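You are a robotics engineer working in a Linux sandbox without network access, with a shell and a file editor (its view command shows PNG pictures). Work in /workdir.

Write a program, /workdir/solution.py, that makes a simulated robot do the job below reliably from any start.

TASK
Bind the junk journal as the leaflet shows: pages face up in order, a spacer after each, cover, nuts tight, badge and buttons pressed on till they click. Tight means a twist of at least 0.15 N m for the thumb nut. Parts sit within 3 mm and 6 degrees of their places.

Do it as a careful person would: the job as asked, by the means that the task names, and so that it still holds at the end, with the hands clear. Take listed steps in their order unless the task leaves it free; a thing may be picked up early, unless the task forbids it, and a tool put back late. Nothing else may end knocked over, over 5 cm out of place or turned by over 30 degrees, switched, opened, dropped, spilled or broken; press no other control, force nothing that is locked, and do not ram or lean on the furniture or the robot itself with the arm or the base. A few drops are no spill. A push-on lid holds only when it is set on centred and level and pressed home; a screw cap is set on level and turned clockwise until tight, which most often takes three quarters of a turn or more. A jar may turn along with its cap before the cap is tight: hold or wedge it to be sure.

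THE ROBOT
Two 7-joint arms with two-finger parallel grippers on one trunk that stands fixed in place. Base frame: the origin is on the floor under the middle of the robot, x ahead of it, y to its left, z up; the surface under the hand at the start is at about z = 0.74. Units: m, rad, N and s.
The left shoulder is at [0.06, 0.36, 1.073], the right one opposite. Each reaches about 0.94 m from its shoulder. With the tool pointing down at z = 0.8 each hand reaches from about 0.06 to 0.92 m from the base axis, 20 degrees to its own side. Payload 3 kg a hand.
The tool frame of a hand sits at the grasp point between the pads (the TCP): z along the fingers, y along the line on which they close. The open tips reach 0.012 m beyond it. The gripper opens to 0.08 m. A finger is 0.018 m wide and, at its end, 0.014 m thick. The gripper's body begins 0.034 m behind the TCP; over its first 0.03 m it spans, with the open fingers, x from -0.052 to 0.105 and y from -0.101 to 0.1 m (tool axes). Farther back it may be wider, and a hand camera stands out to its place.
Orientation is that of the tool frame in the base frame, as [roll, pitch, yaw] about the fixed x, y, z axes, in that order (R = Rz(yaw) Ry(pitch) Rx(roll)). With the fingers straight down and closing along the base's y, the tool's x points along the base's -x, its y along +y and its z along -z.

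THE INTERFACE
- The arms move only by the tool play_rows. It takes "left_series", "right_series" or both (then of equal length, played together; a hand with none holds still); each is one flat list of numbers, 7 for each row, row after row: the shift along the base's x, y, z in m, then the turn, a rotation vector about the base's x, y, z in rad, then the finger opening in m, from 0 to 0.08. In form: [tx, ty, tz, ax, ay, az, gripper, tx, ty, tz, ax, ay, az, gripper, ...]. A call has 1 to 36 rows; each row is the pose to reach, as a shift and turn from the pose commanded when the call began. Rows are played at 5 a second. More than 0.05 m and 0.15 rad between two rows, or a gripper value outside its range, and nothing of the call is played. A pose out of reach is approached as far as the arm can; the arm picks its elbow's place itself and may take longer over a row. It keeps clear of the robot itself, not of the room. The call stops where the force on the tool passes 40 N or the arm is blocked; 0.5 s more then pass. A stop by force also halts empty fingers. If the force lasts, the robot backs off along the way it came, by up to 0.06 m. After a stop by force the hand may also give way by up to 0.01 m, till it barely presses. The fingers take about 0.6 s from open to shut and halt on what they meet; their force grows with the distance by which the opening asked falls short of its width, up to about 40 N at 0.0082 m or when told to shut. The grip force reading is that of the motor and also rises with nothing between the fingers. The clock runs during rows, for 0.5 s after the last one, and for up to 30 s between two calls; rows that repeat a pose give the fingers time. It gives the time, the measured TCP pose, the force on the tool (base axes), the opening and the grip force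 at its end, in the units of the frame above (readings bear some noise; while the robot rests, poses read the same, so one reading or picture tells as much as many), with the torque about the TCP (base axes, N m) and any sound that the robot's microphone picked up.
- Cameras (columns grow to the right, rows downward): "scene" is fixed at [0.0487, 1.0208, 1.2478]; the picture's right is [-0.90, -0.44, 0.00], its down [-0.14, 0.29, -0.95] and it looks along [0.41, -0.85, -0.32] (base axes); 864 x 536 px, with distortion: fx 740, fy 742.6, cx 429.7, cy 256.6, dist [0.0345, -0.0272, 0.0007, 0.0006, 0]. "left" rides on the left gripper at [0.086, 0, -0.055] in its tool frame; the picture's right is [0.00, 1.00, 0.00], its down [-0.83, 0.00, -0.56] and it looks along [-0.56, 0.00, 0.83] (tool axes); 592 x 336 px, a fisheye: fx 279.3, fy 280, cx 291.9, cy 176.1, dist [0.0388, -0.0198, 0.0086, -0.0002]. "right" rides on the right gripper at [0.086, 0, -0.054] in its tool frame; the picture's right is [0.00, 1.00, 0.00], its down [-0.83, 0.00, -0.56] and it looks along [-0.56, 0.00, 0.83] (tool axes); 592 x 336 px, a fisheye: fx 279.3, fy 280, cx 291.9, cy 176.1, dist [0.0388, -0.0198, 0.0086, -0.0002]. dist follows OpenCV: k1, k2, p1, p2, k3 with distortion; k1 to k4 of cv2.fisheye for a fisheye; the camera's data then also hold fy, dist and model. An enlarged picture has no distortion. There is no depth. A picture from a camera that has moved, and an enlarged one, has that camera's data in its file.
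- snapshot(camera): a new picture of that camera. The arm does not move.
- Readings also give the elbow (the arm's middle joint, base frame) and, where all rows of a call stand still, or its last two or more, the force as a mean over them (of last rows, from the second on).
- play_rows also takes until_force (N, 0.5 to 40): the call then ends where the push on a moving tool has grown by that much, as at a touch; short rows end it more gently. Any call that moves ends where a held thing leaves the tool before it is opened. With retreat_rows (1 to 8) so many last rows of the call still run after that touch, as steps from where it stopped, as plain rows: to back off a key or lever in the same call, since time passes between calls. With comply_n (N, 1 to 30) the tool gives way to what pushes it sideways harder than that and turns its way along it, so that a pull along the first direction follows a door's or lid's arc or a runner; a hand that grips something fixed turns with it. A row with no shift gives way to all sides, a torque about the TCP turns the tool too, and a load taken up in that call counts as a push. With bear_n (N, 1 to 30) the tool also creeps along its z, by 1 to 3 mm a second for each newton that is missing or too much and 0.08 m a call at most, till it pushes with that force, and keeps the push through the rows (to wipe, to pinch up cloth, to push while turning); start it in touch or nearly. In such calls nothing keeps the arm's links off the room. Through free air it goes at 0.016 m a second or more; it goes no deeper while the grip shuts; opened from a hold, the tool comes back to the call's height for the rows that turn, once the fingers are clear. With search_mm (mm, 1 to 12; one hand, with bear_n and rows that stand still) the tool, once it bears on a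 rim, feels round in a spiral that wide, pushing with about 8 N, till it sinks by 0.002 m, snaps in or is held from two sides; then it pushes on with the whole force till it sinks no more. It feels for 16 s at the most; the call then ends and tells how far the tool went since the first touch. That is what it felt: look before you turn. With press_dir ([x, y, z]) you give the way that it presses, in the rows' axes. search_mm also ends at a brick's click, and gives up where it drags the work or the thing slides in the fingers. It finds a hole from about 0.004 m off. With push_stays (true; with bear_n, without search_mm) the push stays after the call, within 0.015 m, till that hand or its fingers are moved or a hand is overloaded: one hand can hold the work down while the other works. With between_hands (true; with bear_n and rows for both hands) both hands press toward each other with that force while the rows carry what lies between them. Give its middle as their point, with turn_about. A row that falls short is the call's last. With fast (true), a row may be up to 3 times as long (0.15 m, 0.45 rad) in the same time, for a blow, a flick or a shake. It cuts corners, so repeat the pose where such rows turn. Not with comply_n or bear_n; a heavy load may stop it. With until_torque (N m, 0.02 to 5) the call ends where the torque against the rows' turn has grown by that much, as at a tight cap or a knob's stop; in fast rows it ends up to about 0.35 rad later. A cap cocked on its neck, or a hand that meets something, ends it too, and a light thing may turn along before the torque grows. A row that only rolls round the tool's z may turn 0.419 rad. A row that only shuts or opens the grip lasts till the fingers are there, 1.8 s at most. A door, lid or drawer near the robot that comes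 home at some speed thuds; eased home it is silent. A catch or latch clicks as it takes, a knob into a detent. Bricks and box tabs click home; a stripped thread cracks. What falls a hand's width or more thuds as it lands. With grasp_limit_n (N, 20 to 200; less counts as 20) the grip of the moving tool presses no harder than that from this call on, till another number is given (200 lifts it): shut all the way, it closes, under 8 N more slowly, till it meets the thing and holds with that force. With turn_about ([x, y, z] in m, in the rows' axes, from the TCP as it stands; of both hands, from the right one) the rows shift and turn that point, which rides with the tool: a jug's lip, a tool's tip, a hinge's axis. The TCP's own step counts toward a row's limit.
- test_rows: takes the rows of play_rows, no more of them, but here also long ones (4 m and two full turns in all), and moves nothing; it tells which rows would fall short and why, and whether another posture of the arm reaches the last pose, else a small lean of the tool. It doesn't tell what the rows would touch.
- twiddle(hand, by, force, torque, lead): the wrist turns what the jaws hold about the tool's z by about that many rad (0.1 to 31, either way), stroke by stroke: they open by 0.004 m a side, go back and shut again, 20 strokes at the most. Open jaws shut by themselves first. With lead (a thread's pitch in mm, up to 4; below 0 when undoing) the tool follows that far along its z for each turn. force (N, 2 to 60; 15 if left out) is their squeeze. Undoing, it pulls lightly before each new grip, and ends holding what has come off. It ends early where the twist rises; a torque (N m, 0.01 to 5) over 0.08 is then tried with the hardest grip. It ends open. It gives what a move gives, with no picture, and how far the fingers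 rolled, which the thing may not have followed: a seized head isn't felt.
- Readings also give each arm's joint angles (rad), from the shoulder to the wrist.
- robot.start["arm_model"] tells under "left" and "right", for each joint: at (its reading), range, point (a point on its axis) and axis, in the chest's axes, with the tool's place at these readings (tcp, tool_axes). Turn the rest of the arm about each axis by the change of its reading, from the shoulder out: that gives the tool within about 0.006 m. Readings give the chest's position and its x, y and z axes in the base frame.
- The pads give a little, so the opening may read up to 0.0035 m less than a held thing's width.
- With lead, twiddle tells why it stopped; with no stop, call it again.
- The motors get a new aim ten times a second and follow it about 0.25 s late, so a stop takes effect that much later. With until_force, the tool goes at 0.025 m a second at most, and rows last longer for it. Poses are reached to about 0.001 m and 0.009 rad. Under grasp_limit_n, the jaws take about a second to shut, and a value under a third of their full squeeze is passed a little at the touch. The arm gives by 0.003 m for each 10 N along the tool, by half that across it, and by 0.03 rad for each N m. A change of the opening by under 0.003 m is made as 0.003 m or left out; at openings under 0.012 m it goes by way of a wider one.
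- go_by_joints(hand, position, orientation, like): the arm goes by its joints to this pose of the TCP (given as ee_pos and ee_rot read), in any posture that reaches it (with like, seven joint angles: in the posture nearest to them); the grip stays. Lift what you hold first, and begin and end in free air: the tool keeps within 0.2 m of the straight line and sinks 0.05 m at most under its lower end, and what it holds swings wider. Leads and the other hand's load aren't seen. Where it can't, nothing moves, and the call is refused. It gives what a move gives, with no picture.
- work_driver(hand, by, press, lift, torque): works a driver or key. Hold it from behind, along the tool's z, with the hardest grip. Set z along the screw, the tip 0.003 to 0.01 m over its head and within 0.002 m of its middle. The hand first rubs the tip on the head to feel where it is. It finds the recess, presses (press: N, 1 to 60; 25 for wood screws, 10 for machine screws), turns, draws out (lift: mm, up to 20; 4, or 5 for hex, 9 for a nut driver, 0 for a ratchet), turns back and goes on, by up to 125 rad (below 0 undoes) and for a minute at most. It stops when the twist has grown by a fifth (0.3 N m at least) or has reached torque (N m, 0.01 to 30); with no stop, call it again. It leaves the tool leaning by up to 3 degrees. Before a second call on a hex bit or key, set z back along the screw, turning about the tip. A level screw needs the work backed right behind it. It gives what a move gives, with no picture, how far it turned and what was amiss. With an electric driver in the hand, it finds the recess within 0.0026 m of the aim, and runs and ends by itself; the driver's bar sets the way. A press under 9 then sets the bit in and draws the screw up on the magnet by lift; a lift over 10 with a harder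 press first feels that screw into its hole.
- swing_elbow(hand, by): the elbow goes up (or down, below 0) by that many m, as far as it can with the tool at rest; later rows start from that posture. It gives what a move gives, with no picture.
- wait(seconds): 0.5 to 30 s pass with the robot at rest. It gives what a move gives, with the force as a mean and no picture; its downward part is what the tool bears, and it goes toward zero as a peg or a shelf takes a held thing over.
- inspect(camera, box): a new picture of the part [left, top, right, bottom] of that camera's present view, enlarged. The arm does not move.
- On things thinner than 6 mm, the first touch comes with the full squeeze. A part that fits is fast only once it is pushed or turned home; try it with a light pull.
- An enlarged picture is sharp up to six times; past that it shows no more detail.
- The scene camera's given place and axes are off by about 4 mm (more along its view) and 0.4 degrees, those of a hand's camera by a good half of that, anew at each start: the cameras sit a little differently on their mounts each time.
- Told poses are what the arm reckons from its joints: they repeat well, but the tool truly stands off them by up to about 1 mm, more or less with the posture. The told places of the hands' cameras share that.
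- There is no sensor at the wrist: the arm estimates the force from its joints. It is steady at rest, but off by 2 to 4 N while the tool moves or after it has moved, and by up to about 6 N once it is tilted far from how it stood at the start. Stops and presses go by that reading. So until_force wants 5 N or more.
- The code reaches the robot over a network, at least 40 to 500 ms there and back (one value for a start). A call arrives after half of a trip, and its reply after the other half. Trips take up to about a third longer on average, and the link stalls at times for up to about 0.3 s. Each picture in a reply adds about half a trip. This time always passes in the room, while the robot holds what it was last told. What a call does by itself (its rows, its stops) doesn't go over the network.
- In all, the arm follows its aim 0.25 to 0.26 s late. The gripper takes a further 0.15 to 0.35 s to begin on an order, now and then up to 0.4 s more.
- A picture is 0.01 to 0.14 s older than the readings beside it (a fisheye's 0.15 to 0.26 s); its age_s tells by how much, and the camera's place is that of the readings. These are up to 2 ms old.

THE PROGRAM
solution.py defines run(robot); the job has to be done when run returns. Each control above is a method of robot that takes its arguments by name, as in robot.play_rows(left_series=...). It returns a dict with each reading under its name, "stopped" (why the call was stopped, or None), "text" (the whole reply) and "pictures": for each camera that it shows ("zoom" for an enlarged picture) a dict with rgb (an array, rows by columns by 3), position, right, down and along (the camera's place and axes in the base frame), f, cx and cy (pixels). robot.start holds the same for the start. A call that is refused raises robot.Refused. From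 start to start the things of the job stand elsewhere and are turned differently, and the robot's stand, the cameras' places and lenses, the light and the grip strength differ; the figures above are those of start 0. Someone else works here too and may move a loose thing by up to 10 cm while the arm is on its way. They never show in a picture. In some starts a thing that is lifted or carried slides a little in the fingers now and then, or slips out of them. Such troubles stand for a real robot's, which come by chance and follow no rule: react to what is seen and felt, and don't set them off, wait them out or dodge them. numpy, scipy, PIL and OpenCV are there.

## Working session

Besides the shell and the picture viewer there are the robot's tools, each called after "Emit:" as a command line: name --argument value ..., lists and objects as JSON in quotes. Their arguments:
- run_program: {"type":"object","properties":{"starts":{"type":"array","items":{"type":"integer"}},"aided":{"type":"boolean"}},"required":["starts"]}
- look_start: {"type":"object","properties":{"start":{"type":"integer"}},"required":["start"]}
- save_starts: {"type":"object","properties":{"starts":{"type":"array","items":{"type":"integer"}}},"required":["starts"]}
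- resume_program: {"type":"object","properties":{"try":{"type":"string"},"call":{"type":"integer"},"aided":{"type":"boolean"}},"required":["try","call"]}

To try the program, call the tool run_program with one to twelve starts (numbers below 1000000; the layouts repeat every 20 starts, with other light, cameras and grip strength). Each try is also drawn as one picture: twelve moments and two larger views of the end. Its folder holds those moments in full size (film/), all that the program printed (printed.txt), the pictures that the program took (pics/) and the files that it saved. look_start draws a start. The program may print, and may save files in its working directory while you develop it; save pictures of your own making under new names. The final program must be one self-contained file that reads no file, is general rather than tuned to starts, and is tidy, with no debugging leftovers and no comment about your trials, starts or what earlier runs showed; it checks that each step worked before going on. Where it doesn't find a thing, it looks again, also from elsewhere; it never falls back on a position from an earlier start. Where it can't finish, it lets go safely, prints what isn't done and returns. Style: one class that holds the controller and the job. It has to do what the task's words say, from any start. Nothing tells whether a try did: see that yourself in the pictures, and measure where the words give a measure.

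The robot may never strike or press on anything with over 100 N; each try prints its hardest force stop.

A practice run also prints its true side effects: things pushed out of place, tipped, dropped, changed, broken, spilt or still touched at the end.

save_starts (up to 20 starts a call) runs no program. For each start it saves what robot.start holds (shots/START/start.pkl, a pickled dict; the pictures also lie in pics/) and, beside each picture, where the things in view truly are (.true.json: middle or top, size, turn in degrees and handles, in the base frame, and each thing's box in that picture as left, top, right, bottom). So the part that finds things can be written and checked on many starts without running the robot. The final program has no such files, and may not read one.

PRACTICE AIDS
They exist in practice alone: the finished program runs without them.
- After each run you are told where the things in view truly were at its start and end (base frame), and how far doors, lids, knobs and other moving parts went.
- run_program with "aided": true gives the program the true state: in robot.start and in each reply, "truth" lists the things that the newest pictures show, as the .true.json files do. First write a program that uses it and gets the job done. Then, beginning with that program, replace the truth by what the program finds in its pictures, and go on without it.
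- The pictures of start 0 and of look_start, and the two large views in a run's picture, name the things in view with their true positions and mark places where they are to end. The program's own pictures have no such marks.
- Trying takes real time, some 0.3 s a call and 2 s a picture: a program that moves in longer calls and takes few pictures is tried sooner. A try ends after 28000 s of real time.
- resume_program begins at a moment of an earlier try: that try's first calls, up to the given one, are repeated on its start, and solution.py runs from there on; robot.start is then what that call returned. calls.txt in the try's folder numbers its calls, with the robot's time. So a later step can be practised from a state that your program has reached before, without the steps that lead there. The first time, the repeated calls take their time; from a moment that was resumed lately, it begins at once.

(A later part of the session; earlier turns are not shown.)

```bash
cd /workdir; wc -l src/*.py; cat src/1_head.py
```

```text
  681 src/1_head.py
  280 src/2_ctrl.py
  516 src/3_job.py
 1477 total
"""Binds the junk journal: pages and spacers, cover, thumb nuts, badge and buttons.

Lengths are in mm, angles in rad; a pose is a 4 x 4 matrix. A part's frame lies in the middle of
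its underside, with x toward its top end (the cut corners of a page, the crown of the mask).
"""
import collections
import contextlib
import itertools

import cv2
import numpy as np
from scipy.spatial.transform import Rotation

PAGE_ORDER = ("blue", "red", "yellow", "green", "purple")
# The range of hue (degrees), of saturation and of brightness (0 to 1) of each part's upper face.
COLOURS = {"blue": (165, 260, 0.15, 1, 0, 1), "red": (-15, 19, 0.5, 1, 0, 1), "yellow": (32, 62, 0.5, 1, 0.4, 1),
           "green": (68, 160, 0.25, 1, 0, 1), "purple": (265, 343, 0.2, 1, 0, 1), "cover": (0, 360, 0, 0.35, 0, 0.55),
           "spacer": (5, 40, 0.15, 0.8, 0, 1), "badge": (25, 60, 0.4, 1, 0, 1), "nut": (0, 360, 0, 1, 0, 1),
           "button": (0, 360, 0, 0.5, 0.3, 1), "back": (20, 45, 0.3, 0.7, 0.25, 1)}
TWIST = 0.3                       # N m on a nut: twice what counts as tight, as the arm feels it only roughly,
TWIST_PER_GRIP = 0.008            # but no more than this for each N of grip, or the pads slip
TABLE_GUESS = 740.0
TIP = 12.0                        # the fingertips, beyond the tool's frame
SAFE = 96.0                       # height over the table at which the empty hand clears the posts
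LOW = 40.0                        # height at which a carried part clears the racks
FOLDED = 305.0                    # how near the wrist may come to the shoulder
ROOM = 570.0                      # how far to the side of the jig the gripper may go
BLOCK_TOP, BACK_TOP, POST_TOP, POST_RADIUS = 19.3, 20.0, 76.0, 2.5
SPINE = 19.0
POSTS = ((42.0, SPINE), (-42.0, SPINE))
BADGE_STUD = (0.0, -9.0)
BUTTON_STUDS = ((47.0, -11.0), (-47.0, -11.0))
# The length and width of the raised piece that each page has where the cover has the badge's stud.
ORNAMENTS = {"blue": (29, 29), "red": (42, 26), "yellow": (52, 26), "green": (29, 29), "purple": (42, 26), "cover": (5.7, 5.7)}
SHOULDER = {"left": np.array([60.0, 360.0, 1073.0]), "right": np.array([60.0, -360.0, 1073.0])}
SIDE = {"left": 1.0, "right": -1.0}
DOWN = np.diag([-1.0, 1.0, -1.0, 1.0])
# The undersides of the gripper's body, its rear box, its camera and its wrist: x from, x to, half width, z.
GRIPPER = ((-22, 22, 94, -34), (-24, 24, 102, -42), (-54, -24, 45, -44), (74, 111, 15, -50), (-50, 50, 100, -105),
           (-55, 55, 55, -160))
BODY = np.array([(x, y, z) for low, high, half, z in GRIPPER
                 for x in np.linspace(low, high, 8) for y in np.linspace(-half, half, half // 3 + 1)])
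FINGER = np.array([(x, y * (14.5 + 0.25 * up), TIP - up) for x in (-9, -3, 3, 9) for y in (0, 0.5, 1) for up in range(0, 46, 5)])


# ---------------------------------------------------------------- poses

def pose(x=0.0, y=0.0, z=0.0, yaw=0.0, pitch=0.0):
    (cos_y, cos_p), (sin_y, sin_p) = np.cos([yaw, pitch]), np.sin([yaw, pitch])
    return np.array([[cos_y * cos_p, -sin_y, cos_y * sin_p, x], [sin_y * cos_p, cos_y, sin_y * sin_p, y], [-sin_p, 0, cos_p, z], [0, 0, 0, 1]])


def nudge(six):
    """The pose of a shift and a rotation vector."""
    matrix = np.eye(4)
    matrix[:3, :3] = cv2.Rodrigues(np.array(six[3:], float))[0]
    matrix[:3, 3] = six[:3]
    return matrix


def six_of(matrix):
    return np.r_[matrix[:3, 3], Rotation.from_matrix(matrix[:3, :3]).as_rotvec()]


def inv(matrix):
    return np.linalg.inv(matrix)


def apply(matrix, points):
    return np.asarray(points, float) @ matrix[:3, :3].T + matrix[:3, 3]


def yaw_of(matrix):
    return np.arctan2(matrix[1, 0], matrix[0, 0])


def lean_of(matrix):
    return np.arccos(np.clip(abs(matrix[2, 2]), 0.0, 1.0))


def levelled(matrix):
    return pose(*matrix[:3, 3], yaw_of(matrix))


def at_height(matrix, z):
    return pose(z=z - matrix[2, 3]) @ matrix


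def wrap(angle, middle=0.0, period=2 * np.pi):
    return (angle - middle + period / 2) % period - period / 2 + middle


def apart(first, second):
    """The level distance between two poses."""
    return np.linalg.norm(first[:2, 3] - second[:2, 3])


def heading(hand, tool):
    """The tool's yaw, unwrapped to the range through which that wrist turns."""
    return wrap(yaw_of(tool @ DOWN), -1.4 * SIDE[hand])


def wrist_of(hand, tool):
    """The way from the shoulder to the wrist."""
    return tool[:3, 3] - 207 * tool[:3, 2] - SHOULDER[hand]


def in_reach(hand, tool):
    wrist = wrist_of(hand, tool)
    roll = SIDE[hand] * (heading(hand, tool) - np.arctan2(wrist[1], wrist[0]))
    return FOLDED < np.linalg.norm(wrist) < 795 and -3.3 < roll < 1.75


def unfolded(hand, tool):
    """The pose, pushed away from the shoulder if the arm would fold up there."""
    wrist = wrist_of(hand, tool)
    least = np.sqrt(max(FOLDED ** 2 - wrist[2] ** 2, 0))
    return pose(*wrist[:2] * max(0, least / np.linalg.norm(wrist[:2]) - 1)) @ tool


OVERLOOK = pose(z=POST_TOP + 18) @ DOWN     # the tool, in the jig's frame, when its camera checks the book


# ---------------------------------------------------------------- shapes
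# Edges are rows of twelve numbers: a point, the edge's direction there, and two normals, of which
# one has to be turned to the camera for the edge to show.

def rim(corners, z, step, face=1, wall=False):
    """Edge samples round an anticlockwise polygon: a face that is turned up (1) or down (-1), and may have a wall."""
    corners = np.array(corners, float)
    rows = []
    for a, b in zip(corners, np.roll(corners, -1, axis=0)):
        length = np.linalg.norm(b - a)
        along = (b - a) / length
        count = max(1, round(length / step))
        for i in range(count):
            other = (along[1], -along[0], 0) if wall and len(rows) % 2 else (0, 0, face)
            rows.append((*(a + (b - a) * (i + 0.5) / count), z, *along, 0, 0, 0, face, *other))
    return np.array(rows)


def box(x, y, half_x, half_y):
    return [(x - half_x, y - half_y), (x + half_x, y - half_y), (x + half_x, y + half_y), (x - half_x, y + half_y)]


def circle(x, y, radius, count):
    turn = np.arange(count) * 2 * np.pi / count
    return np.c_[x + radius * np.cos(turn), y + radius * np.sin(turn)]


def ring(x, y, radius, z, count, face=1, wall=False):
    return rim(circle(x, y, radius / np.cos(np.pi / count), count), z, np.inf, face, wall)


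def slab(corners, height, step, holes=(), count=20):
    return np.vstack([edges for z, face in ((height, 1), (0.0, -1))
                      for edges in [rim(corners, z, step, face, wall=True)] + [ring(x, y, 2.92, z, count, face) for x, y in holes]])


def sight_axes(eye, middle):
    """The direction from a point to eye, the level one across it, and the one that looks up."""
    sight = (eye - middle) / np.linalg.norm(eye - middle)
    across = np.cross([0, 0, 1], sight + 1e-6)
    across /= np.linalg.norm(across)
    return sight, across, np.cross(sight, across)


def flanks(eye, top, radius, length):
    """The two sides of an upright cylinder, as seen from eye, unless that is nearly along it."""
    sight, across, up = sight_axes(eye, np.array(top))
    return [(*(top + side * radius * across - [0, 0, drop]), 0, 0, 1, *sight, *sight)
            for drop in np.arange(0.5, length, 1 / max(up[2], 0.1)) for side in (-1, 1) if up[2] > 0.3]


def post_edges(eye):
    """The outline of the two round-tipped posts, as seen from eye."""
    rows = []
    for x, y in POSTS:
        ball = np.array([x, y, POST_TOP - POST_RADIUS])
        sight, across, up = sight_axes(eye, ball)
        rows += flanks(eye, ball, POST_RADIUS, 10)
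        for turn in np.linspace(0.2, np.pi - 0.2, 8):
            out = np.cos(turn) * across + np.sin(turn) * up
            rows.append((*(ball + POST_RADIUS * out), *np.cross(sight, out), *sight, *sight))
    return rows


def nut_edges(eye):
    return flanks(eye, [0, 0, 11.5], 11.1, 8)


def button_edges(eye):
    """A button's sides, its upper rim where the dome doesn't hide it, and the dome where that stands out."""
    middle, axes = np.array([0, 0, 5.0]), np.array([7.7, 7.7, 4.0])
    sight, across, up = sight_axes(eye, middle)
    points, ray = (BUTTON_RIM[:, :3] - middle) / axes, sight / axes / np.linalg.norm(sight / axes)
    hidden = (points @ ray < 0) & (np.linalg.norm(np.cross(points, ray), axis=1) < 1) & (sight[2] > 0)
    rows = list(BUTTON_RIM[~hidden]) + flanks(eye, middle, 8.5, 5)
    for turn in np.linspace(0.1, np.pi - 0.1, 20):
        out = np.cos(turn) * across + np.sin(turn) * up
        point = axes ** 2 * out / np.linalg.norm(axes * out)
        if point @ out > 8.5 * np.linalg.norm(out[:2]):
            rows.append((*(middle + point), *np.cross(sight, out), *sight, *sight))
    return rows


BUTTON_RIM = ring(0, 0, 8.5, 5.0, 48, wall=True)
SHEET = [(-68, -28), (59, -28), (68, -19), (68, 19), (59, 28), (-68, 28)]
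STRIP = box(0, 0, 53, 7)
PLATE = box(0, 0, 90, 50)
HALF_MASK = [(22.4, 2.2), (21.5, 3.8), (20.2, 5.4), (18.6, 6.8), (16.6, 8.1), (14.8, 8.9), (12.7, 9.8), (8.9, 10.7), (4.2, 11.3),
             (0.6, 11.3), (0.7, 13.3), (0.2, 14.3), (-1.3, 15.1), (-3.4, 15.5), (-5.8, 15.4), (-7.3, 14.8), (-8.7, 14.1), (-9.9, 13.1),
             (-10.6, 11.9), (-10.9, 10.1), (-13.5, 9.3), (-15.9, 8.2), (-17.6, 7.2), (-19.4, 5.8), (-21.5, 3.3), (-22.4, 1.9)]
MASK = [(23.2, 0)] + HALF_MASK + [(-23.2, 0)] + [(x, -y) for x, y in HALF_MASK[::-1]]
BLOCKS = [(x, y, 7.95, 4.2) for x in (-56, 50) for y in (-32.7, 32.7)] + [(x, 0, 4.65, 13.9) for x in (-73.2, 73.2)]

# outline, top: the upper face; edges: all sharp edges; rounded: gives the outline of round features;
# waist: the height at which it is gripped; bite: how far the fingertips reach beyond that;
# stands: the tilt up to which it doesn't fall on its face;
# least, grain, turns: the score that counts as a sighting, and the steps of a search in place and in yaw.
SHAPES = {
    "jig": dict(outline=PLATE, top=5.0, rounded=post_edges, edges=np.vstack(
        [rim(PLATE, 5.0, 7)] + [rim(box(*block), BLOCK_TOP, 4) for block in BLOCKS] + [ring(0, y, 3.5, 6.4, 10) for y in (-41, 41)])),
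    "posts": dict(outline=box(0, 19, 46, 4), top=POST_TOP, rounded=post_edges, edges=np.zeros((0, 12))),
    "foot": dict(top=0.0, edges=rim([(0, -60), (0, 60)], 0.0, 6)),
    "page": dict(outline=SHEET, top=2.5, waist=1.25, bite=2.25, least=0.58, grain=2.0, turns=range(0, 360, 3),
                 edges=slab(SHEET, 2.5, 3, POSTS)),
    "cover": dict(outline=SHEET, top=4.0, waist=2.0, bite=3.0, least=0.64, grain=2.0, turns=range(0, 360, 3), edges=np.vstack(
        [slab(SHEET, 4.0, 3, POSTS, 12), rim(box(0, 10, 65, 0.65), 4.0, 8), rim(box(*BADGE_STUD, 2.85, 2.85), 7.6, 2)]
        + [ring(x, y, 1.2, 8.9, 6) for x, y in BUTTON_STUDS])),
    "spacer": dict(outline=STRIP, top=6.0, waist=3.0, bite=2.0, least=0.52, grain=1.5, turns=range(-90, 90, 3),
                   edges=slab(STRIP, 6.0, 2.5, [(x, 0) for x, _ in POSTS], 24)),
    "nut": dict(outline=circle(0, 0, 11.2, 24), top=12.0, waist=7.5, bite=2.0, stands=1.75, least=0.64, grain=1.0, turns=[0], rounded=nut_edges,
                edges=np.vstack([ring(0, 0, 10.7, 12.0, 48, wall=True), ring(0, 0, 3.36, 12.0, 32), ring(0, 0, 10.9, 3.0, 56, -1, wall=True),
                                 ring(0, 0, 6.2, 0.0, 36, -1), ring(0, 0, 3.3, 0.0, 24, -1)])),
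    "button": dict(outline=circle(0, 0, 8.5, 24), top=5.0, waist=2.5, bite=1.5, least=0.62, grain=0.8, turns=[0], rounded=button_edges,
                   edges=np.vstack([ring(0, 0, 8.45, 0.1, 64, -1, wall=True), ring(0, 0, 2.75, 0.0, 24, -1)])),
    "badge": dict(outline=MASK, top=8.0, waist=4.0, bite=2.0, least=0.48, grain=1.2, turns=range(0, 360, 5),
                  edges=np.vstack([slab(MASK, 8.0, 1.5), rim(box(0, 0, 3.45, 3.45), 0.0, 1.0, -1)])),
}


def kind_of(name):
    return "page" if name in PAGE_ORDER + ("back",) else name


def is_round(kind):
    return kind in ("nut", "button")


def is_long(kind):
    return kind in ("page", "cover", "spacer")


def edges_of(kind, eye):
    """The edges of a shape that are turned to eye (in its frame)."""
    shape = SHAPES[kind]
    edges = np.vstack([shape["edges"], np.reshape(shape["rounded"](eye), (-1, 12))]) if "rounded" in shape else shape["edges"]
    sight = eye - edges[:, :3]
    facing = np.maximum((sight * edges[:, 6:9]).sum(axis=1), (sight * edges[:, 9:]).sum(axis=1))
    return edges[facing > 0.1 * np.linalg.norm(sight, axis=1)]


def middle_of(kind, where):
    return apply(where, [0, 0, SHAPES[kind]["top"] / 2])


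def posed(kind, middle, rotation):
    return pose(*middle) @ rotation @ pose(z=-SHAPES[kind]["top"] / 2)


def attitudes(kind, yaws, tilts):
    """A part turned by each of yaws and tipped by each of tilts (degrees): a long one about its length, others any way."""
    sides = circle(0, 0, 1, 2 if is_long(kind) else 12 if is_round(kind) else 8)
    return [pose(yaw=yaw) @ nudge([0, 0, 0, *(np.radians(tilt) * side), 0])
            for tilt in tilts for side in sides[:None if tilt % 180 else 1] for yaw in np.radians(yaws)]


def points_of(kind, where):
    return apply(where, slab(SHAPES[kind]["outline"], SHAPES[kind]["top"], 8)[:, :3])


def settled(kind, where, table):
    """A pose that was found in any attitude, made level and set on the table where it nearly is so."""
    if kind == "spacer" and where[2, 2] < 0:
        where = where @ nudge([0, 0, SHAPES[kind]["top"], np.pi, 0, 0])
    if where[2, 2] < np.cos(0.03 if is_long(kind) else 0.09):
        return where
    return levelled(at_height(where, table) if where[2, 3] < table + 2.5 else where)


def to_book(x, y):
    """How far a point of the jig's frame lies beside the book."""
    return np.maximum(abs(x) - 68, abs(y) - 28)


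def slack_of(kind, shift=3.0, height=3.0, lean=0.05):
    """How far a fit may shift, lift, lean and turn a kind of part."""
    return shift, shift, height, lean, lean, 1e-4 if is_round(kind) else 0.05


# ---------------------------------------------------------------- grips

# The tool's pose, that of the part once the pads are on it, its width there, and whether it can be fitted so.
Grip = collections.namedtuple("Grip", "tool part width ready")


def fingers_at(opening):
    return np.vstack([(FINGER + [0, opening / 2, 0]) * [1, side, 1] for side in (-1, 1)])


def before(tool, way):
    """The pose from which the tool comes down to a grip, with its fingers on both sides of the part."""
    back = np.array([0, 0, 1]) - tool[2, 1] * tool[:3, 1]
    return pose(*way * back / back[2]) @ tool


def jaws_of(name):
    """The places for the pads on a part: the pose between them, the width, the bite, whether it can be fitted so, a price."""
    kind = kind_of(name)
    shape = SHAPES[kind]
    shifts = (0, -35, 35, -56, 56) if kind == "spacer" else (0, -10, 10, -50, 50) if is_long(kind) else (0,)
    for turn, shift in itertools.product(np.radians(range(0, 360, 180 if is_long(kind) else 10)), shifts):
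< truncated lines 329-416 >
...ew["camera"][:3, 3])
    rays = apply(to_tool, points) - eye + 1e-9
    half = view["opening"] / 2
    for side in (-1, 1):
        for corners in (((-10, half - 0.3, -6), (10, half + 15.5, 13)), ((-12, half + 7, -38), (12, half + 26, -5)),
                        ((-24, -1, -90), (24, 104, -35))):
            steps = [(np.multiply(corner, (1, side, 1)) - eye) / rays for corner in corners]
            enter, leave = np.minimum(*steps).max(axis=-1), np.maximum(*steps).min(axis=-1)
            clear &= (enter > leave) | (enter > 0.99) | (leave < 0)
    return clear


def plan_view(view, plane, half, grain):
    """The picture as drawn on a square of a pose's x-y plane: the colours, and where they are seen."""
    steps = grain * np.arange(-round(half / grain), round(half / grain) + 1)
    points = apply(plane, np.stack(np.meshgrid(steps, steps, [0.0], indexing="ij"), axis=-1)[:, :, 0])
    spread = grain * view["fx"] / np.linalg.norm(plane[:3, 3] - view["camera"][:3, 3])
    image = cv2.GaussianBlur(view["image"], (0, 0), 0.35 * spread) if spread > 1.5 else view["image"]
    seen = cv2.resize(in_sight(view, points[::3, ::3]).astype(np.uint8), points.shape[:2], interpolation=cv2.INTER_NEAREST)
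    return sample(image, project(view, apply(inv(view["camera"]), points))), seen > 0


def edge_maps(colours, seen):
    """How clear an edge runs through each cell of a plan view, for each of twelve directions."""
    logs = cv2.GaussianBlur(np.log(colours + 15), (0, 0), 0.7)
    by_x, by_y = np.gradient(logs, axis=(0, 1))
    xx, xy, yy = (np.einsum("ijk,ijk->ij", a, b) for a, b in ((by_x, by_x), (by_x, by_y), (by_y, by_y)))
    slopes = [np.sqrt(abs(xx * cos ** 2 + 2 * xy * cos * sin + yy * sin ** 2)) for cos, sin in circle(0, 0, 1, 24)[:12].tolist()]
    clear = [np.maximum(slopes[index - 6] - slopes[index], 0) for index in range(12)]
    return [np.where(seen, value / (value + 0.05), np.float32(0.25)) for value in clear]


def stencil(kind, where, eye, walls):
    """A shape's edges, cast from eye onto the x-y plane: their places, and which of twelve directions they have."""
    edges = edges_of(kind, apply(inv(where), eye))
    edges = edges[walls | ((edges[:, 8] > 0) & (abs(edges[:, 5]) < 0.9))]
    ends = apply(where, [edges[:, :3], edges[:, :3] + 0.1 * edges[:, 3:6]])
    start, end = eye[:2] + (ends[..., :2] - eye[:2]) * eye[2] / (eye[2] - ends[..., 2:])
    return start, np.round(np.arctan2(*(end - start).T[::-1]) * 12 / np.pi).astype(int) % 12


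def matches(view, kind, guesses, span, grain, walls=False):
    """Yields, best first, how well and at which pose a shape's edges show, within span of one of the guesses."""
    plane, half = pose(*apply(guesses[0], [0, 0, SHAPES[kind]["top"]])), round(span / grain)
    eye = view["camera"][:3, 3] - plane[:3, 3]
    stencils = [stencil(kind, pose(*-plane[:3, 3]) @ guess, eye, walls) for guess in guesses]
    maps = edge_maps(*plan_view(view, plane, max(abs(places).max() for places, _ in stencils) + span + 2 * grain, grain))
    peaks = []
    for guess, (places, directions) in zip(guesses, stencils):
        scores = np.zeros((2 * half + 1, 2 * half + 1), np.float32)
        corners = np.round(places / grain).astype(int) + len(maps[0]) // 2 - half
        for (i, j), direction in zip(corners.tolist(), directions):
            scores += maps[direction][i:i + len(scores), j:j + len(scores)]
        cells = np.argwhere(scores == cv2.dilate(scores, np.ones((5, 5), np.uint8)))
        cells = cells[np.argsort(-scores[tuple(cells.T)])[:12]]
        peaks += [(float(scores[i, j]) / len(places), i - half, j - half, guess) for i, j in cells]
    for score, i, j, guess in sorted(peaks, key=lambda peak: -peak[0]):
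        step = grain * (1 - (guess[2, 3] - guesses[0][2, 3]) / eye[2])
        yield score, pose(step * i, step * j) @ guess


def distinct(found, count, gap, lever=0.0):
    """The first matches that differ by more than gap; a turn counts as the way it makes at the end of lever."""
    kept = []
    for score, where in itertools.islice(found, 400):
        if all(np.hypot(apart(where, other), lever * np.linalg.norm((where - other)[:3, :2])) > gap for _, other in kept):
            kept.append((score, where))
            if len(kept) == count:
                break
    return kept


def turned(where, degrees):
    return [where @ pose(yaw=yaw) for yaw in np.radians(degrees)]


def along_sight(view, kind, where, z):
    """The pose at height z that looks the same from the camera, but for its size."""
    eye, top = view["camera"][:3, 3], apply(where, [0, 0, SHAPES[kind]["top"]])
    return pose(*(eye - top) * (z - where[2, 3]) / (eye[2] - top[2])) @ where


def trace(view, kind, where, reach):
    """Looks across each edge that should show, as far as reach, for the edge in the picture.

    Gives the model's points, the pixels found, the directions looked along, the pixels to a mm,
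    and the edges' contrast (zero where there is none).
    """
    edges = edges_of(kind, apply(inv(where), view["camera"][:3, 3]))
    edges = edges[in_sight(view, apply(where, edges[:, :3]))]
    if len(edges) < 12:
        return None
    to_camera = inv(view["camera"]) @ where
    points = apply(to_camera, edges[:, :3])
    pixels = project(view, points)
    along = project(view, apply(to_camera, edges[:, :3] + 0.1 * edges[:, 3:6])) - pixels
    along /= np.linalg.norm(along, axis=1, keepdims=True)
    across = along[:, ::-1] * [-1, 1]
    scale = view["fx"] / np.linalg.norm(points, axis=1)
    width = np.maximum(reach * scale, 1.0)[:, None]
    count = int(4 * width.max()) + 6
    offsets = 0.5 * np.arange(-count, count + 1)
    line = pixels[:, None] + offsets[:, None] * across[:, None]
    stride = np.clip(0.15 * scale, 0.7, 2.0)[:, None, None] * along[:, None]
    profile = sum(sample(view["image"], line + i * stride) for i in range(-2, 3)) / 5
    slope = np.linalg.norm(profile[:, 4:] - profile[:, :-4], axis=2)
    contrast = (slope / (profile[:, 2:-2].mean(axis=2) + 40))[:, 1:-1]
    before, middle, after, offsets = slope[:, :-2], slope[:, 1:-1], slope[:, 2:], offsets[3:-3]
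    merit = (middle >= before) * (middle > after) * (contrast > 0.035) * contrast / (contrast + 0.15)
    merit = merit * np.exp(-0.5 * (offsets / width) ** 2) * (abs(offsets) < 2 * width + 1)
    peak = np.arange(len(edges)), merit.argmax(axis=1)
    bend = np.minimum(before[peak] - 2 * middle[peak] + after[peak], -1e-6)
    found = offsets[peak[1]] + np.clip(0.25 * (before[peak] - after[peak]) / bend, -0.5, 0.5)
    return edges[:, :3], pixels + found[:, None] * across, across, scale, contrast[peak] * (merit[peak] > 0)


def solve(misfit, start, slack, tolerance):
    """Robust least squares; slack is how far each unknown is expected to stray from zero."""
    values, slack = np.array(start, float), np.array(slack, float)
    for _ in range(4):
        errors, weights = misfit(values)
        slopes = np.array([(misfit(values + step)[0] - errors) / 1e-3 for step in np.diag(1e-3 * slack)]).T
        weights = weights / (1 + (errors / tolerance) ** 2) / tolerance ** 2
        normal = slopes.T @ (weights[:, None] * slopes) + np.eye(len(values))
        values -= slack * np.linalg.solve(normal, slopes.T @ (weights * errors) + values / slack)
    return values


def edge_errors(view, where, traced):
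    """The distances in mm between traced edges and those of the model, and their weights."""
    points, found, across, scale, contrast = traced
    pixels = project(view, apply(inv(view["camera"]) @ where, points))
    return ((pixels - found) * across).sum(axis=1) / scale, contrast / (contrast + 0.1)


def fit(views, kind, guess, slack, reach=1.5):
    """Lays a shape's edges on those in the pictures; gives its pose and the share of edges found there."""
    values = np.zeros(6)
    for width in np.geomspace(reach, 0.25, 6):
        traces = [(view, trace(view, kind, guess @ nudge(values), width)) for view in views]
        traces = [(view, traced) for view, traced in traces if traced]
        if not traces:
            return guess, 0.0

        def misfit(trial):
            where = guess @ nudge(trial)
            return np.hstack([edge_errors(view, where, traced) for view, traced in traces])

        values = solve(misfit, values, slack, 0.5 * width)
    where = guess @ nudge(values)
    return where, share_of(views, kind, where)


def agreement(view, kind, where):
    """For each edge that should show, how clearly it does: 0 to 1."""
    traced = trace(view, kind, where, 0.25)
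    if traced is None:
        return np.zeros(1)
    errors, weights = edge_errors(view, where, traced)
    return weights * (abs(errors) < np.maximum(0.45 if kind == "nut" else 0.27, 0.9 / traced[3]))


def share_of(views, kind, where):
    return np.median([np.mean(agreement(view, kind, where) > 0) for view in views])


def clearness(view, kind, where):
    return agreement(view, kind, where).mean()


def evidence(views, kind, where):
    """Grows with every edge that shows, and falls with every one that should and doesn't."""
    return sum((agreement(view, kind, where) - 0.33).sum() for view in views)


def locate(view, kind, guesses, span, slack):
    """The clearest of the fits that begin at the best matches near the guesses."""
    starts = distinct(matches(view, kind, guesses, span, 0.5, walls=True), 6, 1.5, 20)
    fits = [fit([view], kind, start, slack, reach=1.0) for _, start in starts]
    return max(fits, key=lambda found: clearness(view, kind, found[0]))


def has_colour(view, name, where):
    """Whether the upper face of what lies there has the colour of that part."""
    shape = SHAPES[kind_of(name)]
    points = apply(where, [(part * x, part * y, shape["top"]) for part in (0.6, 0.7, 0.85)
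                           for x, y in rim(shape["outline"], 0, 4)[:, :2]])
    seen = in_sight(view, points)
    if seen.mean() < 0.3:
        return False
    colours = sample(view["image"], project(view, apply(inv(view["camera"]), points[seen]))[None])
    hue, saturation, brightness = cv2.cvtColor(np.median(colours, axis=1)[None] / 255, cv2.COLOR_RGB2HSV)[0, 0]
    lows, highs = np.reshape(COLOURS[name], (3, 2)).T
    values = np.array([lows[0] + (hue - lows[0]) % 360, saturation, min(brightness, 1)])
    return bool(((lows <= values) & (values <= highs)).all())


def may_be(view, name, where):
    return has_colour(view, name, where) or (kind_of(name) in ("page", "cover") and has_colour(view, "back", where))


def sightings(view, kind, middle, span):
    """The scores and poses, best first, of what has the outline of a kind of part, within span of a point on the table."""
    shape = SHAPES[kind]
    rough = [found for z in ((3.0, 14.0) if is_long(kind) else (0.0,)) for found in distinct(matches(
        view, kind, turned(pose(z=z) @ pose(*middle), shape["turns"]), span, shape["grain"]), 12, 10)]
    fine = {"badge": range(0, 360, 3), "spacer": range(-3, 4), "nut": [0], "button": [0]}.get(kind, [*range(-3, 4), *range(177, 184)])
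    found = []
    for score, where in distinct(sorted(rough, key=lambda item: -item[0]), 24, 10):
        if score > 0.42:
            guesses = [guess for z in (0, 5, 9.5, 14) for guess in turned(along_sight(view, kind, where, middle[2] + z), fine)]
            found.append(next(matches(view, kind, guesses, 4, 0.6)))
    return sorted([item for item in found if item[0] > shape["least"]], key=lambda item: -item[0])


def suspects(view, name, middle, span):
    """The poses, best first, of what may be that part in any attitude, within span of a point on the table."""
    kind = kind_of(name)
    found = []
    for tilts in {"spacer": ([0], [90]), "badge": ([0], [40, 75])}.get(
            kind, ([0, 25], [40, 52], [65, 78]) if is_long(kind) else ([0, 180], [30, 60, 90, 120, 150])):
        rotations = attitudes(kind, [0] if is_round(kind) else range(0, 180, 3) if is_long(kind) else range(0, 360, 8), tilts)
        for z in (6, 22, 45, 68) if is_long(kind) else (8, 62):
            guesses = [posed(kind, middle + [0, 0, z], rotation) for rotation in rotations]
            rough = matches(view, kind, guesses, span, max(SHAPES[kind]["grain"], 1.0), walls=kind not in ("page", "cover"))
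            found += [where for _, where in distinct(rough, 10, 8) if may_be(view, name, where)]
    fits = [fit([view], kind, where, slack_of(kind, 4, 10, 0.15), reach=2.0)[0] for where in found]
    return sorted([(evidence([view], kind, where), where) for where in fits], key=lambda item: -item[0])


def examine(view, kind, rough, table):
    """The fits, best first, of a part in any attitude and at any height on the sight line to a rough pose."""
    yaws = [0] if is_round(kind) else np.degrees(yaw_of(rough)) + np.add.outer((0, 180), (0, -1.5, 1.5) if is_long(kind) else (0, -6, 6)).ravel()
    rotations = attitudes(kind, yaws, range(0, 181, 12 if is_long(kind) else 15 if is_round(kind) else 22))
    eye, middle = view["camera"][:3, 3], middle_of(kind, rough)
    middles = [eye + (middle - eye) * (eye[2] - table - z) / (eye[2] - middle[2]) for z in (5, 15, 30, 48, 68)]
    guesses = [posed(kind, point, rotation) for point in middles for rotation in rotations]
    starts = distinct(matches(view, kind, guesses, 7, 0.9 if is_long(kind) else 0.5, walls=True), 16, 4, 15)
    fits = [fit([view], kind, start, slack_of(kind, 4, 10, 0.15), reach=2.5 if is_long(kind) else 1.2)[0] for _, start in starts]
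    return sorted(fits, key=lambda where: -evidence([view], kind, where))


def triangulate(views, kind, poses):
    """The poses that fit all the pictures, starting from poses that fit the first."""
    for where in poses:
        guesses = [along_sight(views[0], kind, where, where[2, 3] + rise) for rise in sorted(range(-16, 17, 2), key=abs)]
        _, start = next(matches(views[1], kind, guesses, 1.2, 0.6, walls=True))
        yield fit(views, kind, start, slack_of(kind, 3, 3, 0.15), reach=1.5)[0]


def clutter_map(view, plane, half):
    """How clear an edge lies at each mm of a square of the plane: the borders of things show, soft shadows don't."""
    return np.clip(4 * np.max(edge_maps(*plan_view(view, plane, half, 1.0)), axis=0) - 2, 0, 1)


def clutter_round(view, kind, where, plane):
    """The clutter within 100 mm of a plane's origin, without the part that lies there."""
    eye, points = apply(inv(plane), view["camera"][:3, 3]), points_of(kind, inv(plane) @ where)
    shadow = np.vstack([points, eye + (points - eye) * eye[2] / (eye[2] - points[:, 2:])])[:, 1::-1]
    own = cv2.fillConvexPoly(np.zeros((201, 201), np.uint8), cv2.convexHull(np.round(shadow + 100).astype(np.int32)), 1)
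    clutter = clutter_map(view, plane, 100) * (cv2.distanceTransform(1 - own, cv2.DIST_L2, 3) > 3.5)
    return cv2.GaussianBlur(clutter, (0, 0), 2.0)


class Slipped(Exception):
    """The part has left the fingers."""


class Unfinished(Exception):
    """A step could not be done."""
```

```bash
cd /workdir; cat src/2_ctrl.py
```

```text
class Binder:
    """The controller of both arms and the job. One hand works at a time; the other is parked."""

    def __init__(self, robot):
        self.robot = robot
        self.reading = robot.start
        self.mounts, self.lenses = {}, robot.start["pictures"]
        for self.hand in ("right", "left"):
            axes = np.array(robot.start["arm_model"][self.hand]["tool_axes"]) @ robot.start["chest axes"]
            tool = self.tool()
            tool[:3, :3] = Rotation.from_matrix(axes.T).as_matrix()
            self.mounts[self.hand] = inv(tool) @ told_camera(self.lenses[self.hand])
        self.mount_errors = {hand: np.eye(4) for hand in SIDE}
        self.opening = 80.0
        self.heard = ""
        self.table = TABLE_GUESS
        self.jig, self.jig_for = None, {}
        self.play_in_jig = np.eye(4)      # the loose back cover, in the jig's frame
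        self.leaflet = pose(x=130)        # its foot, in the jig's frame: close behind until it has been seen
        self.fitted = []                  # the names and places of the parts on the book
        self.hints = {name: [] for name in COLOURS}     # where such parts were seen
        self.upset = set()                # the parts that may lie any way up
        self.held = None                  # the part in the fingers, in the tool's frame
        self.grip_width = None
        self.resting_place = None         # where that part can be put down

    # ------------------------------------------------------------ arms

    def tool(self):
        tool = pose(*np.multiply(self.reading[self.hand + "_ee_pos"], 1000))
        tool[:3, :3] = Rotation.from_euler("xyz", self.reading[self.hand + "_ee_rot"]).as_matrix()
        return tool

    def width(self):
        return 1000 * self.reading[self.hand + "_width"]

    def heading(self, tool):
        return heading(self.hand, tool)

    def rows_of(self, tools):
        start = self.tool()
        series = []
        for tool in tools:
            turn = Rotation.from_matrix(tool[:3, :3] @ start[:3, :3].T).as_rotvec()
            series += [*(tool[:3, 3] - start[:3, 3]) / 1000, *turn, self.opening / 1000]
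        return {self.hand + "_series": [float(value) for value in series]}

    def play(self, tools, **options):
        """Plays one row for each tool pose; gives the reason of a stop, if any."""
        self.reading = self.robot.play_rows(**self.rows_of(tools), **options)
        self.heard += str(self.reading.get("heard", ""))
        stop = self.reading["stopped"]
        if self.held is not None and (self.width() < 0.6 * self.grip_width or "left the tool" in str(stop)):
            raise Slipped
        return stop

    def path(self, goals, pace):
        """Poses along straight lines through the goals, less than pace mm and a row's turn apart."""
        tools, last = [], self.tool()
        for goal in goals:
            turn = self.heading(goal) - self.heading(last)
            lean = six_of(inv(last) @ pose(yaw=-turn) @ goal)[3:]
            shift = goal[:3, 3] - last[:3, 3]
            count = int(max(np.linalg.norm(shift) / pace, (abs(turn) + np.linalg.norm(lean)) / 0.135)) + 1
            for part in np.arange(1, count + 1) / count:
                tool = pose(yaw=part * turn) @ last @ nudge([0, 0, 0, *(part * lean)])
                tool[:3, 3] = last[:3, 3] + part * shift
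                tools.append(tool)
            last = goal
        return tools

    def move(self, *goals, pace=40.0, rest=1, **options):
        """Goes through the goals by pace mm a row; gives the reason of a stop, if any."""
        for _ in range(8):
            tools = self.path(goals, pace)
            rows, goals = tools[:22], tools[22:]
            stop = self.play(rows + ([] if goals else rows[-1:] * rest), **options)
            if stop or not goals:
                break
        return stop

    def raised(self, tool):
        lowest = apply(tool, np.vstack([BODY, fingers_at(80)]))[:, 2].min()
        return pose(z=max(0, self.table + SAFE - lowest)) @ tool

    def can_reach(self, goal):
        tools = self.path([unfolded(self.hand, self.raised(goal))], 60.0)[::-3][::-1] + [goal]
        return "short" not in self.robot.test_rows(**self.rows_of(tools))["text"]

    def settle(self, goal):
        """Goes to the goal and takes out what the arm fell short by."""
        for _ in range(4):
            self.move(goal, pace=15.0, rest=2)
            error = six_of(inv(goal) @ self.tool())
            if np.linalg.norm(error[:2]) < 0.3 and abs(error[2]) < 0.5 and np.linalg.norm(error[3:]) < 0.004:
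                break

    def lower(self, goal, force=8):
        """Goes straight on to the goal, slowly at the end, or until it touches; gives the way that is left."""
        back = self.tool()[:3, 3] - goal[:3, 3]
        back /= np.linalg.norm(back)
        last, left = np.inf, (self.tool() - goal)[:3, 3] @ back
        while left < last - 0.8:
            goals = [pose(*way * back) @ goal for way in (7.5, 6.0, 4.5, 3.0, 1.5) if way < left - 0.7]
            stop = self.move(*goals, goal, pace=5.0, until_force=force)
            last, left = left, (self.tool() - goal)[:3, 3] @ back
            if not stop:
                break
        return left

    def lift(self, height, pace=10.0):
        self.move(pose(z=height) @ self.tool(), pace=pace, rest=0)

    def cruise(self, *goals):
        """Goes through the goals and round the shoulder, and brings the elbow back up if it has drifted aside."""
        way = self.path(goals, 38.0)
        self.move(*[unfolded(self.hand, tool) for tool in way[:-1]], way[-1], rest=3)
        wrist = wrist_of(self.hand, self.tool())
        elbow = np.multiply(self.reading[self.hand + "_elbow"], 1000) - SHOULDER[self.hand]
        aside = abs(wrist[0] * elbow[1] - wrist[1] * elbow[0]) / np.linalg.norm(wrist[:2])
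        self.note("   elbow", self.hand, aside, np.linalg.norm(wrist), np.array(self.reading[self.hand + "_joint angles"]))
        if aside > 120 and np.linalg.norm(wrist) > FOLDED + 60:
            self.reading = self.robot.swing_elbow(hand=self.hand, by=0.3)
            self.note("   swung", np.array(self.reading[self.hand + "_joint angles"]), self.reading["stopped"])

    def travel(self, goal):
        """Goes up, over and down to the goal, clear of the posts."""
        start, goals = self.tool(), []
        if apart(start, goal) > 15 or np.linalg.norm(six_of(inv(start) @ goal)[3:]) > 0.3:
            goals = [self.raised(tool) for tool in (start, goal) if self.raised(tool)[2, 3] > tool[2, 3] + 3]
        self.cruise(*goals, goal)

    def carry(self, kind, goal):
        """Takes the part in the hand to the goal: over the book, but low elsewhere, so that it can't fall far."""
        points = np.vstack([points_of(kind, self.held), fingers_at(self.grip_width), BODY])
        goals = []
        for tool in [self.tool()] + self.path([goal], 35.0):
            x, y, z = apply(inv(self.jig) @ tool, points).T
            floor = np.clip(POST_TOP + 12 - 1.5 * (to_book(x, y) - 15), LOW, POST_TOP + 12)
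            goals.append(pose(z=(floor - z).max()) @ tool)
        self.cruise(*goals, goal)

    def ease_off(self):
        """Lifts the fingertips just clear of what they touch."""
        touch = self.tool()[2, 3]
        for _ in range(6):
            if self.tool()[2, 3] < touch + 0.55:
                self.move(pose(z=0.7) @ self.tool())

    def feel(self, spot):
        """Sets the left fingertip of the open hand on a spot; gives how far over it the touch comes."""
        self.opening = 80.0
        tool = spot @ pose(y=-40, z=TIP) @ DOWN
        self.move(at_height(tool, max(self.tool()[2, 3], tool[2, 3] + 10)), pace=10.0, rest=3)
        rise = self.lower(pose(z=-4) @ tool, force=6) - 4
        self.note("touch", rise)
        self.lift(10)
        return rise

    def set_fingers(self, opening):
        self.opening = opening
        return self.play([self.tool()] * 3)

    def park(self):
        self.opening = 80.0
        side = SIDE[self.hand]
        aside = 430 if self.jig is None else max(430, side * self.jig[1, 3] + 450)
        self.travel(pose(360, side * aside, self.table + 280) @ DOWN)

    def use(self, hand):
        """Gets the other arm out of the way, and takes the jig's place as this arm reckons it."""
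        if hand != self.hand:
            self.park()
            self.hand = hand
        if hand in self.jig_for:
            self.jig = self.jig_for[hand]
            self.table = self.jig[2, 3]

    # ------------------------------------------------------------ cameras

    def view_of(self, picture):
        told = told_camera(picture)
        return dict(camera=told @ self.mount_errors[self.hand], tool=told @ inv(self.mounts[self.hand]),
                    opening=self.width(), image=cv2.GaussianBlur(picture["rgb"].astype(np.float32), (0, 0), 0.7),
                    fx=picture["f"], fy=picture.get("fy", picture["f"]), cx=picture["cx"], cy=picture["cy"],
                    dist=picture.get("dist"))

    def close_up(self, points):
        """An enlarged picture that takes in these points."""
        lens = self.view_of(self.lenses[self.hand])
        camera = self.tool() @ self.mounts[self.hand] @ self.mount_errors[self.hand]
        pixels = project(lens, apply(inv(camera), points))
        size = np.array(lens["image"].shape[1::-1])
        middle = np.clip((pixels.min(axis=0) + pixels.max(axis=0)) / 2, 30, size - 30)
        half = np.maximum(np.ptp(pixels, axis=0) / 2, 40)
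        corners = np.r_[np.maximum(middle - half, 0), np.minimum(middle + half, size)]
        reply = self.robot.inspect(camera=self.hand, box=[int(value) for value in corners])
        return self.view_of(reply["pictures"]["zoom"])

    def close_up_of(self, kind, where, margin=6.0):
        shape = SHAPES[kind]
        half_x, half_y = np.abs(shape["outline"]).max(axis=0) + margin
        return self.close_up(apply(where, [(x, y, shape["top"]) for x, y in box(0, 0, half_x, half_y)]))

    def close_up_round(self, kind, where):
        """An enlarged picture that takes in the part, whichever way it is turned."""
        half = np.abs(SHAPES[kind]["outline"]).max() + 18
        return self.close_up([middle_of(kind, where) + (x, y, 0) for x, y in box(0, 0, half, half)])

    def aim(self, point, distance, yaw=0.0, pitch=0.6):
        """Points the camera at a point, from straight above as far as pitch (0.6) and the arm's reach allow."""
        for lean in np.arange(pitch, -0.31, -0.1):
            tool = pose(yaw=yaw, pitch=lean) @ DOWN
            tool[:3, 3] = point - apply(tool @ self.mounts[self.hand], [0, 0, distance])
            if in_reach(self.hand, tool):
                break
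        self.opening = 80.0
        self.travel(tool)

    # ------------------------------------------------------------ the jig

    def find_jig(self):
        for x, y in ((580, -130), (480, -250), (680, -50), (580, -350), (580, 100)):
            self.use("right" if y < 0 else "left")
            self.aim(np.array([x, y, self.table]), 410)
            view = self.view_of(self.robot.snapshot(camera=self.hand)["pictures"][self.hand])
            _, guess = next(matches(view, "jig", turned(pose(x, y, self.table), range(-24, 25, 3)), 230, 2.0))
            view = self.close_up_of("jig", guess, margin=25)
            guess, share = locate(view, "jig", turned(guess, np.arange(-3, 3.1, 0.5)), 12, slack_of("jig"))
            if share > 0.6:
                self.jig = at_height(levelled(guess), self.table)
                return
        raise Unfinished("the jig with the back cover was not found")

    def sight_jig(self):
        """The camera's pose, and the jig's in its frame; None if the picture doesn't tell."""
        view = self.close_up(apply(self.jig, [(x, y, 5) for x, y in box(0, 0, 96, 56)] + [(1.2 * x, y, POST_TOP + 5) for x, y in POSTS]))
        guesses = [guess for z in (0, -4, 4) for guess in turned(pose(z=z) @ self.jig, (0, -0.7, 0.7))]
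        where, share = locate(view, "jig", guesses, 10, slack_of("jig"))
        self.note("jig", share)
        return (view["camera"], inv(view["camera"]) @ where) if share > 0.6 else None

    def calibrate(self, hand):
        """Finds how the camera sits on the hand, and where this arm meets the jig, from several sides."""
        self.use(hand)
        looks = []
        for turn, pitch in ((0.0, 0.6), (0.9, 0.2), (-0.9, 0.2), (0.0, -0.15), (0.5, 0.5), (-0.5, 0.5), (0.4, 0.0)):
            if len(looks) < 4:
                self.aim(apply(self.jig, [0, 0, 25]), 235, yaw_of(self.jig) + turn, pitch)
                looks += filter(None, [self.sight_jig()])
        for back in (0, 10, 20):
            self.travel(self.jig @ pose(x=-back, z=back) @ OVERLOOK)
            overlook = self.sight_jig()
            if overlook:
                break
        if len(looks) < 4 or not overlook:
            raise Unfinished("the %s camera could not be calibrated on the jig" % hand)

        def misfit(values):
            jig = self.jig @ nudge(values[6:])
            errors = np.hstack([six_of(inv(jig) @ camera @ nudge(values[:6]) @ seen) * [1, 1, 1, 300, 300, 300]
                                for camera, seen in looks + [overlook]])
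            return errors, np.ones_like(errors)

        slack = [2.5, 2.5, 4] + [0.005] * 3 + [8, 8, 3, 5e-4, 5e-4, 0.03]
        values = solve(misfit, solve(misfit, np.zeros(12), slack, 3.0), slack, 0.4)
        mount_error = nudge(values[:6])
        camera, seen = overlook
        tips = camera @ mount_error @ seen @ pose(y=SPINE, z=POST_TOP)
        jig = levelled(tips) @ pose(y=-SPINE, z=-POST_TOP)
        self.note("calibrated", hand, values * ([1] * 3 + [1000] * 3 + [1] * 3 + [1000] * 3), six_of(jig), misfit(values)[0].std())

        # A touch on the back cover tells how the heights that the camera gives stand to the fingertips.
        rise = self.feel(jig @ pose(y=7, z=BACK_TOP))
        if abs(rise) > 3.5:
            raise Unfinished("the back cover was not felt where it was seen")
        self.mount_errors[hand] = inv(self.mounts[hand]) @ pose(z=-rise) @ self.mounts[hand] @ mount_error
        self.jig_for[hand] = pose(z=rise) @ jig
        self.use(hand)
```

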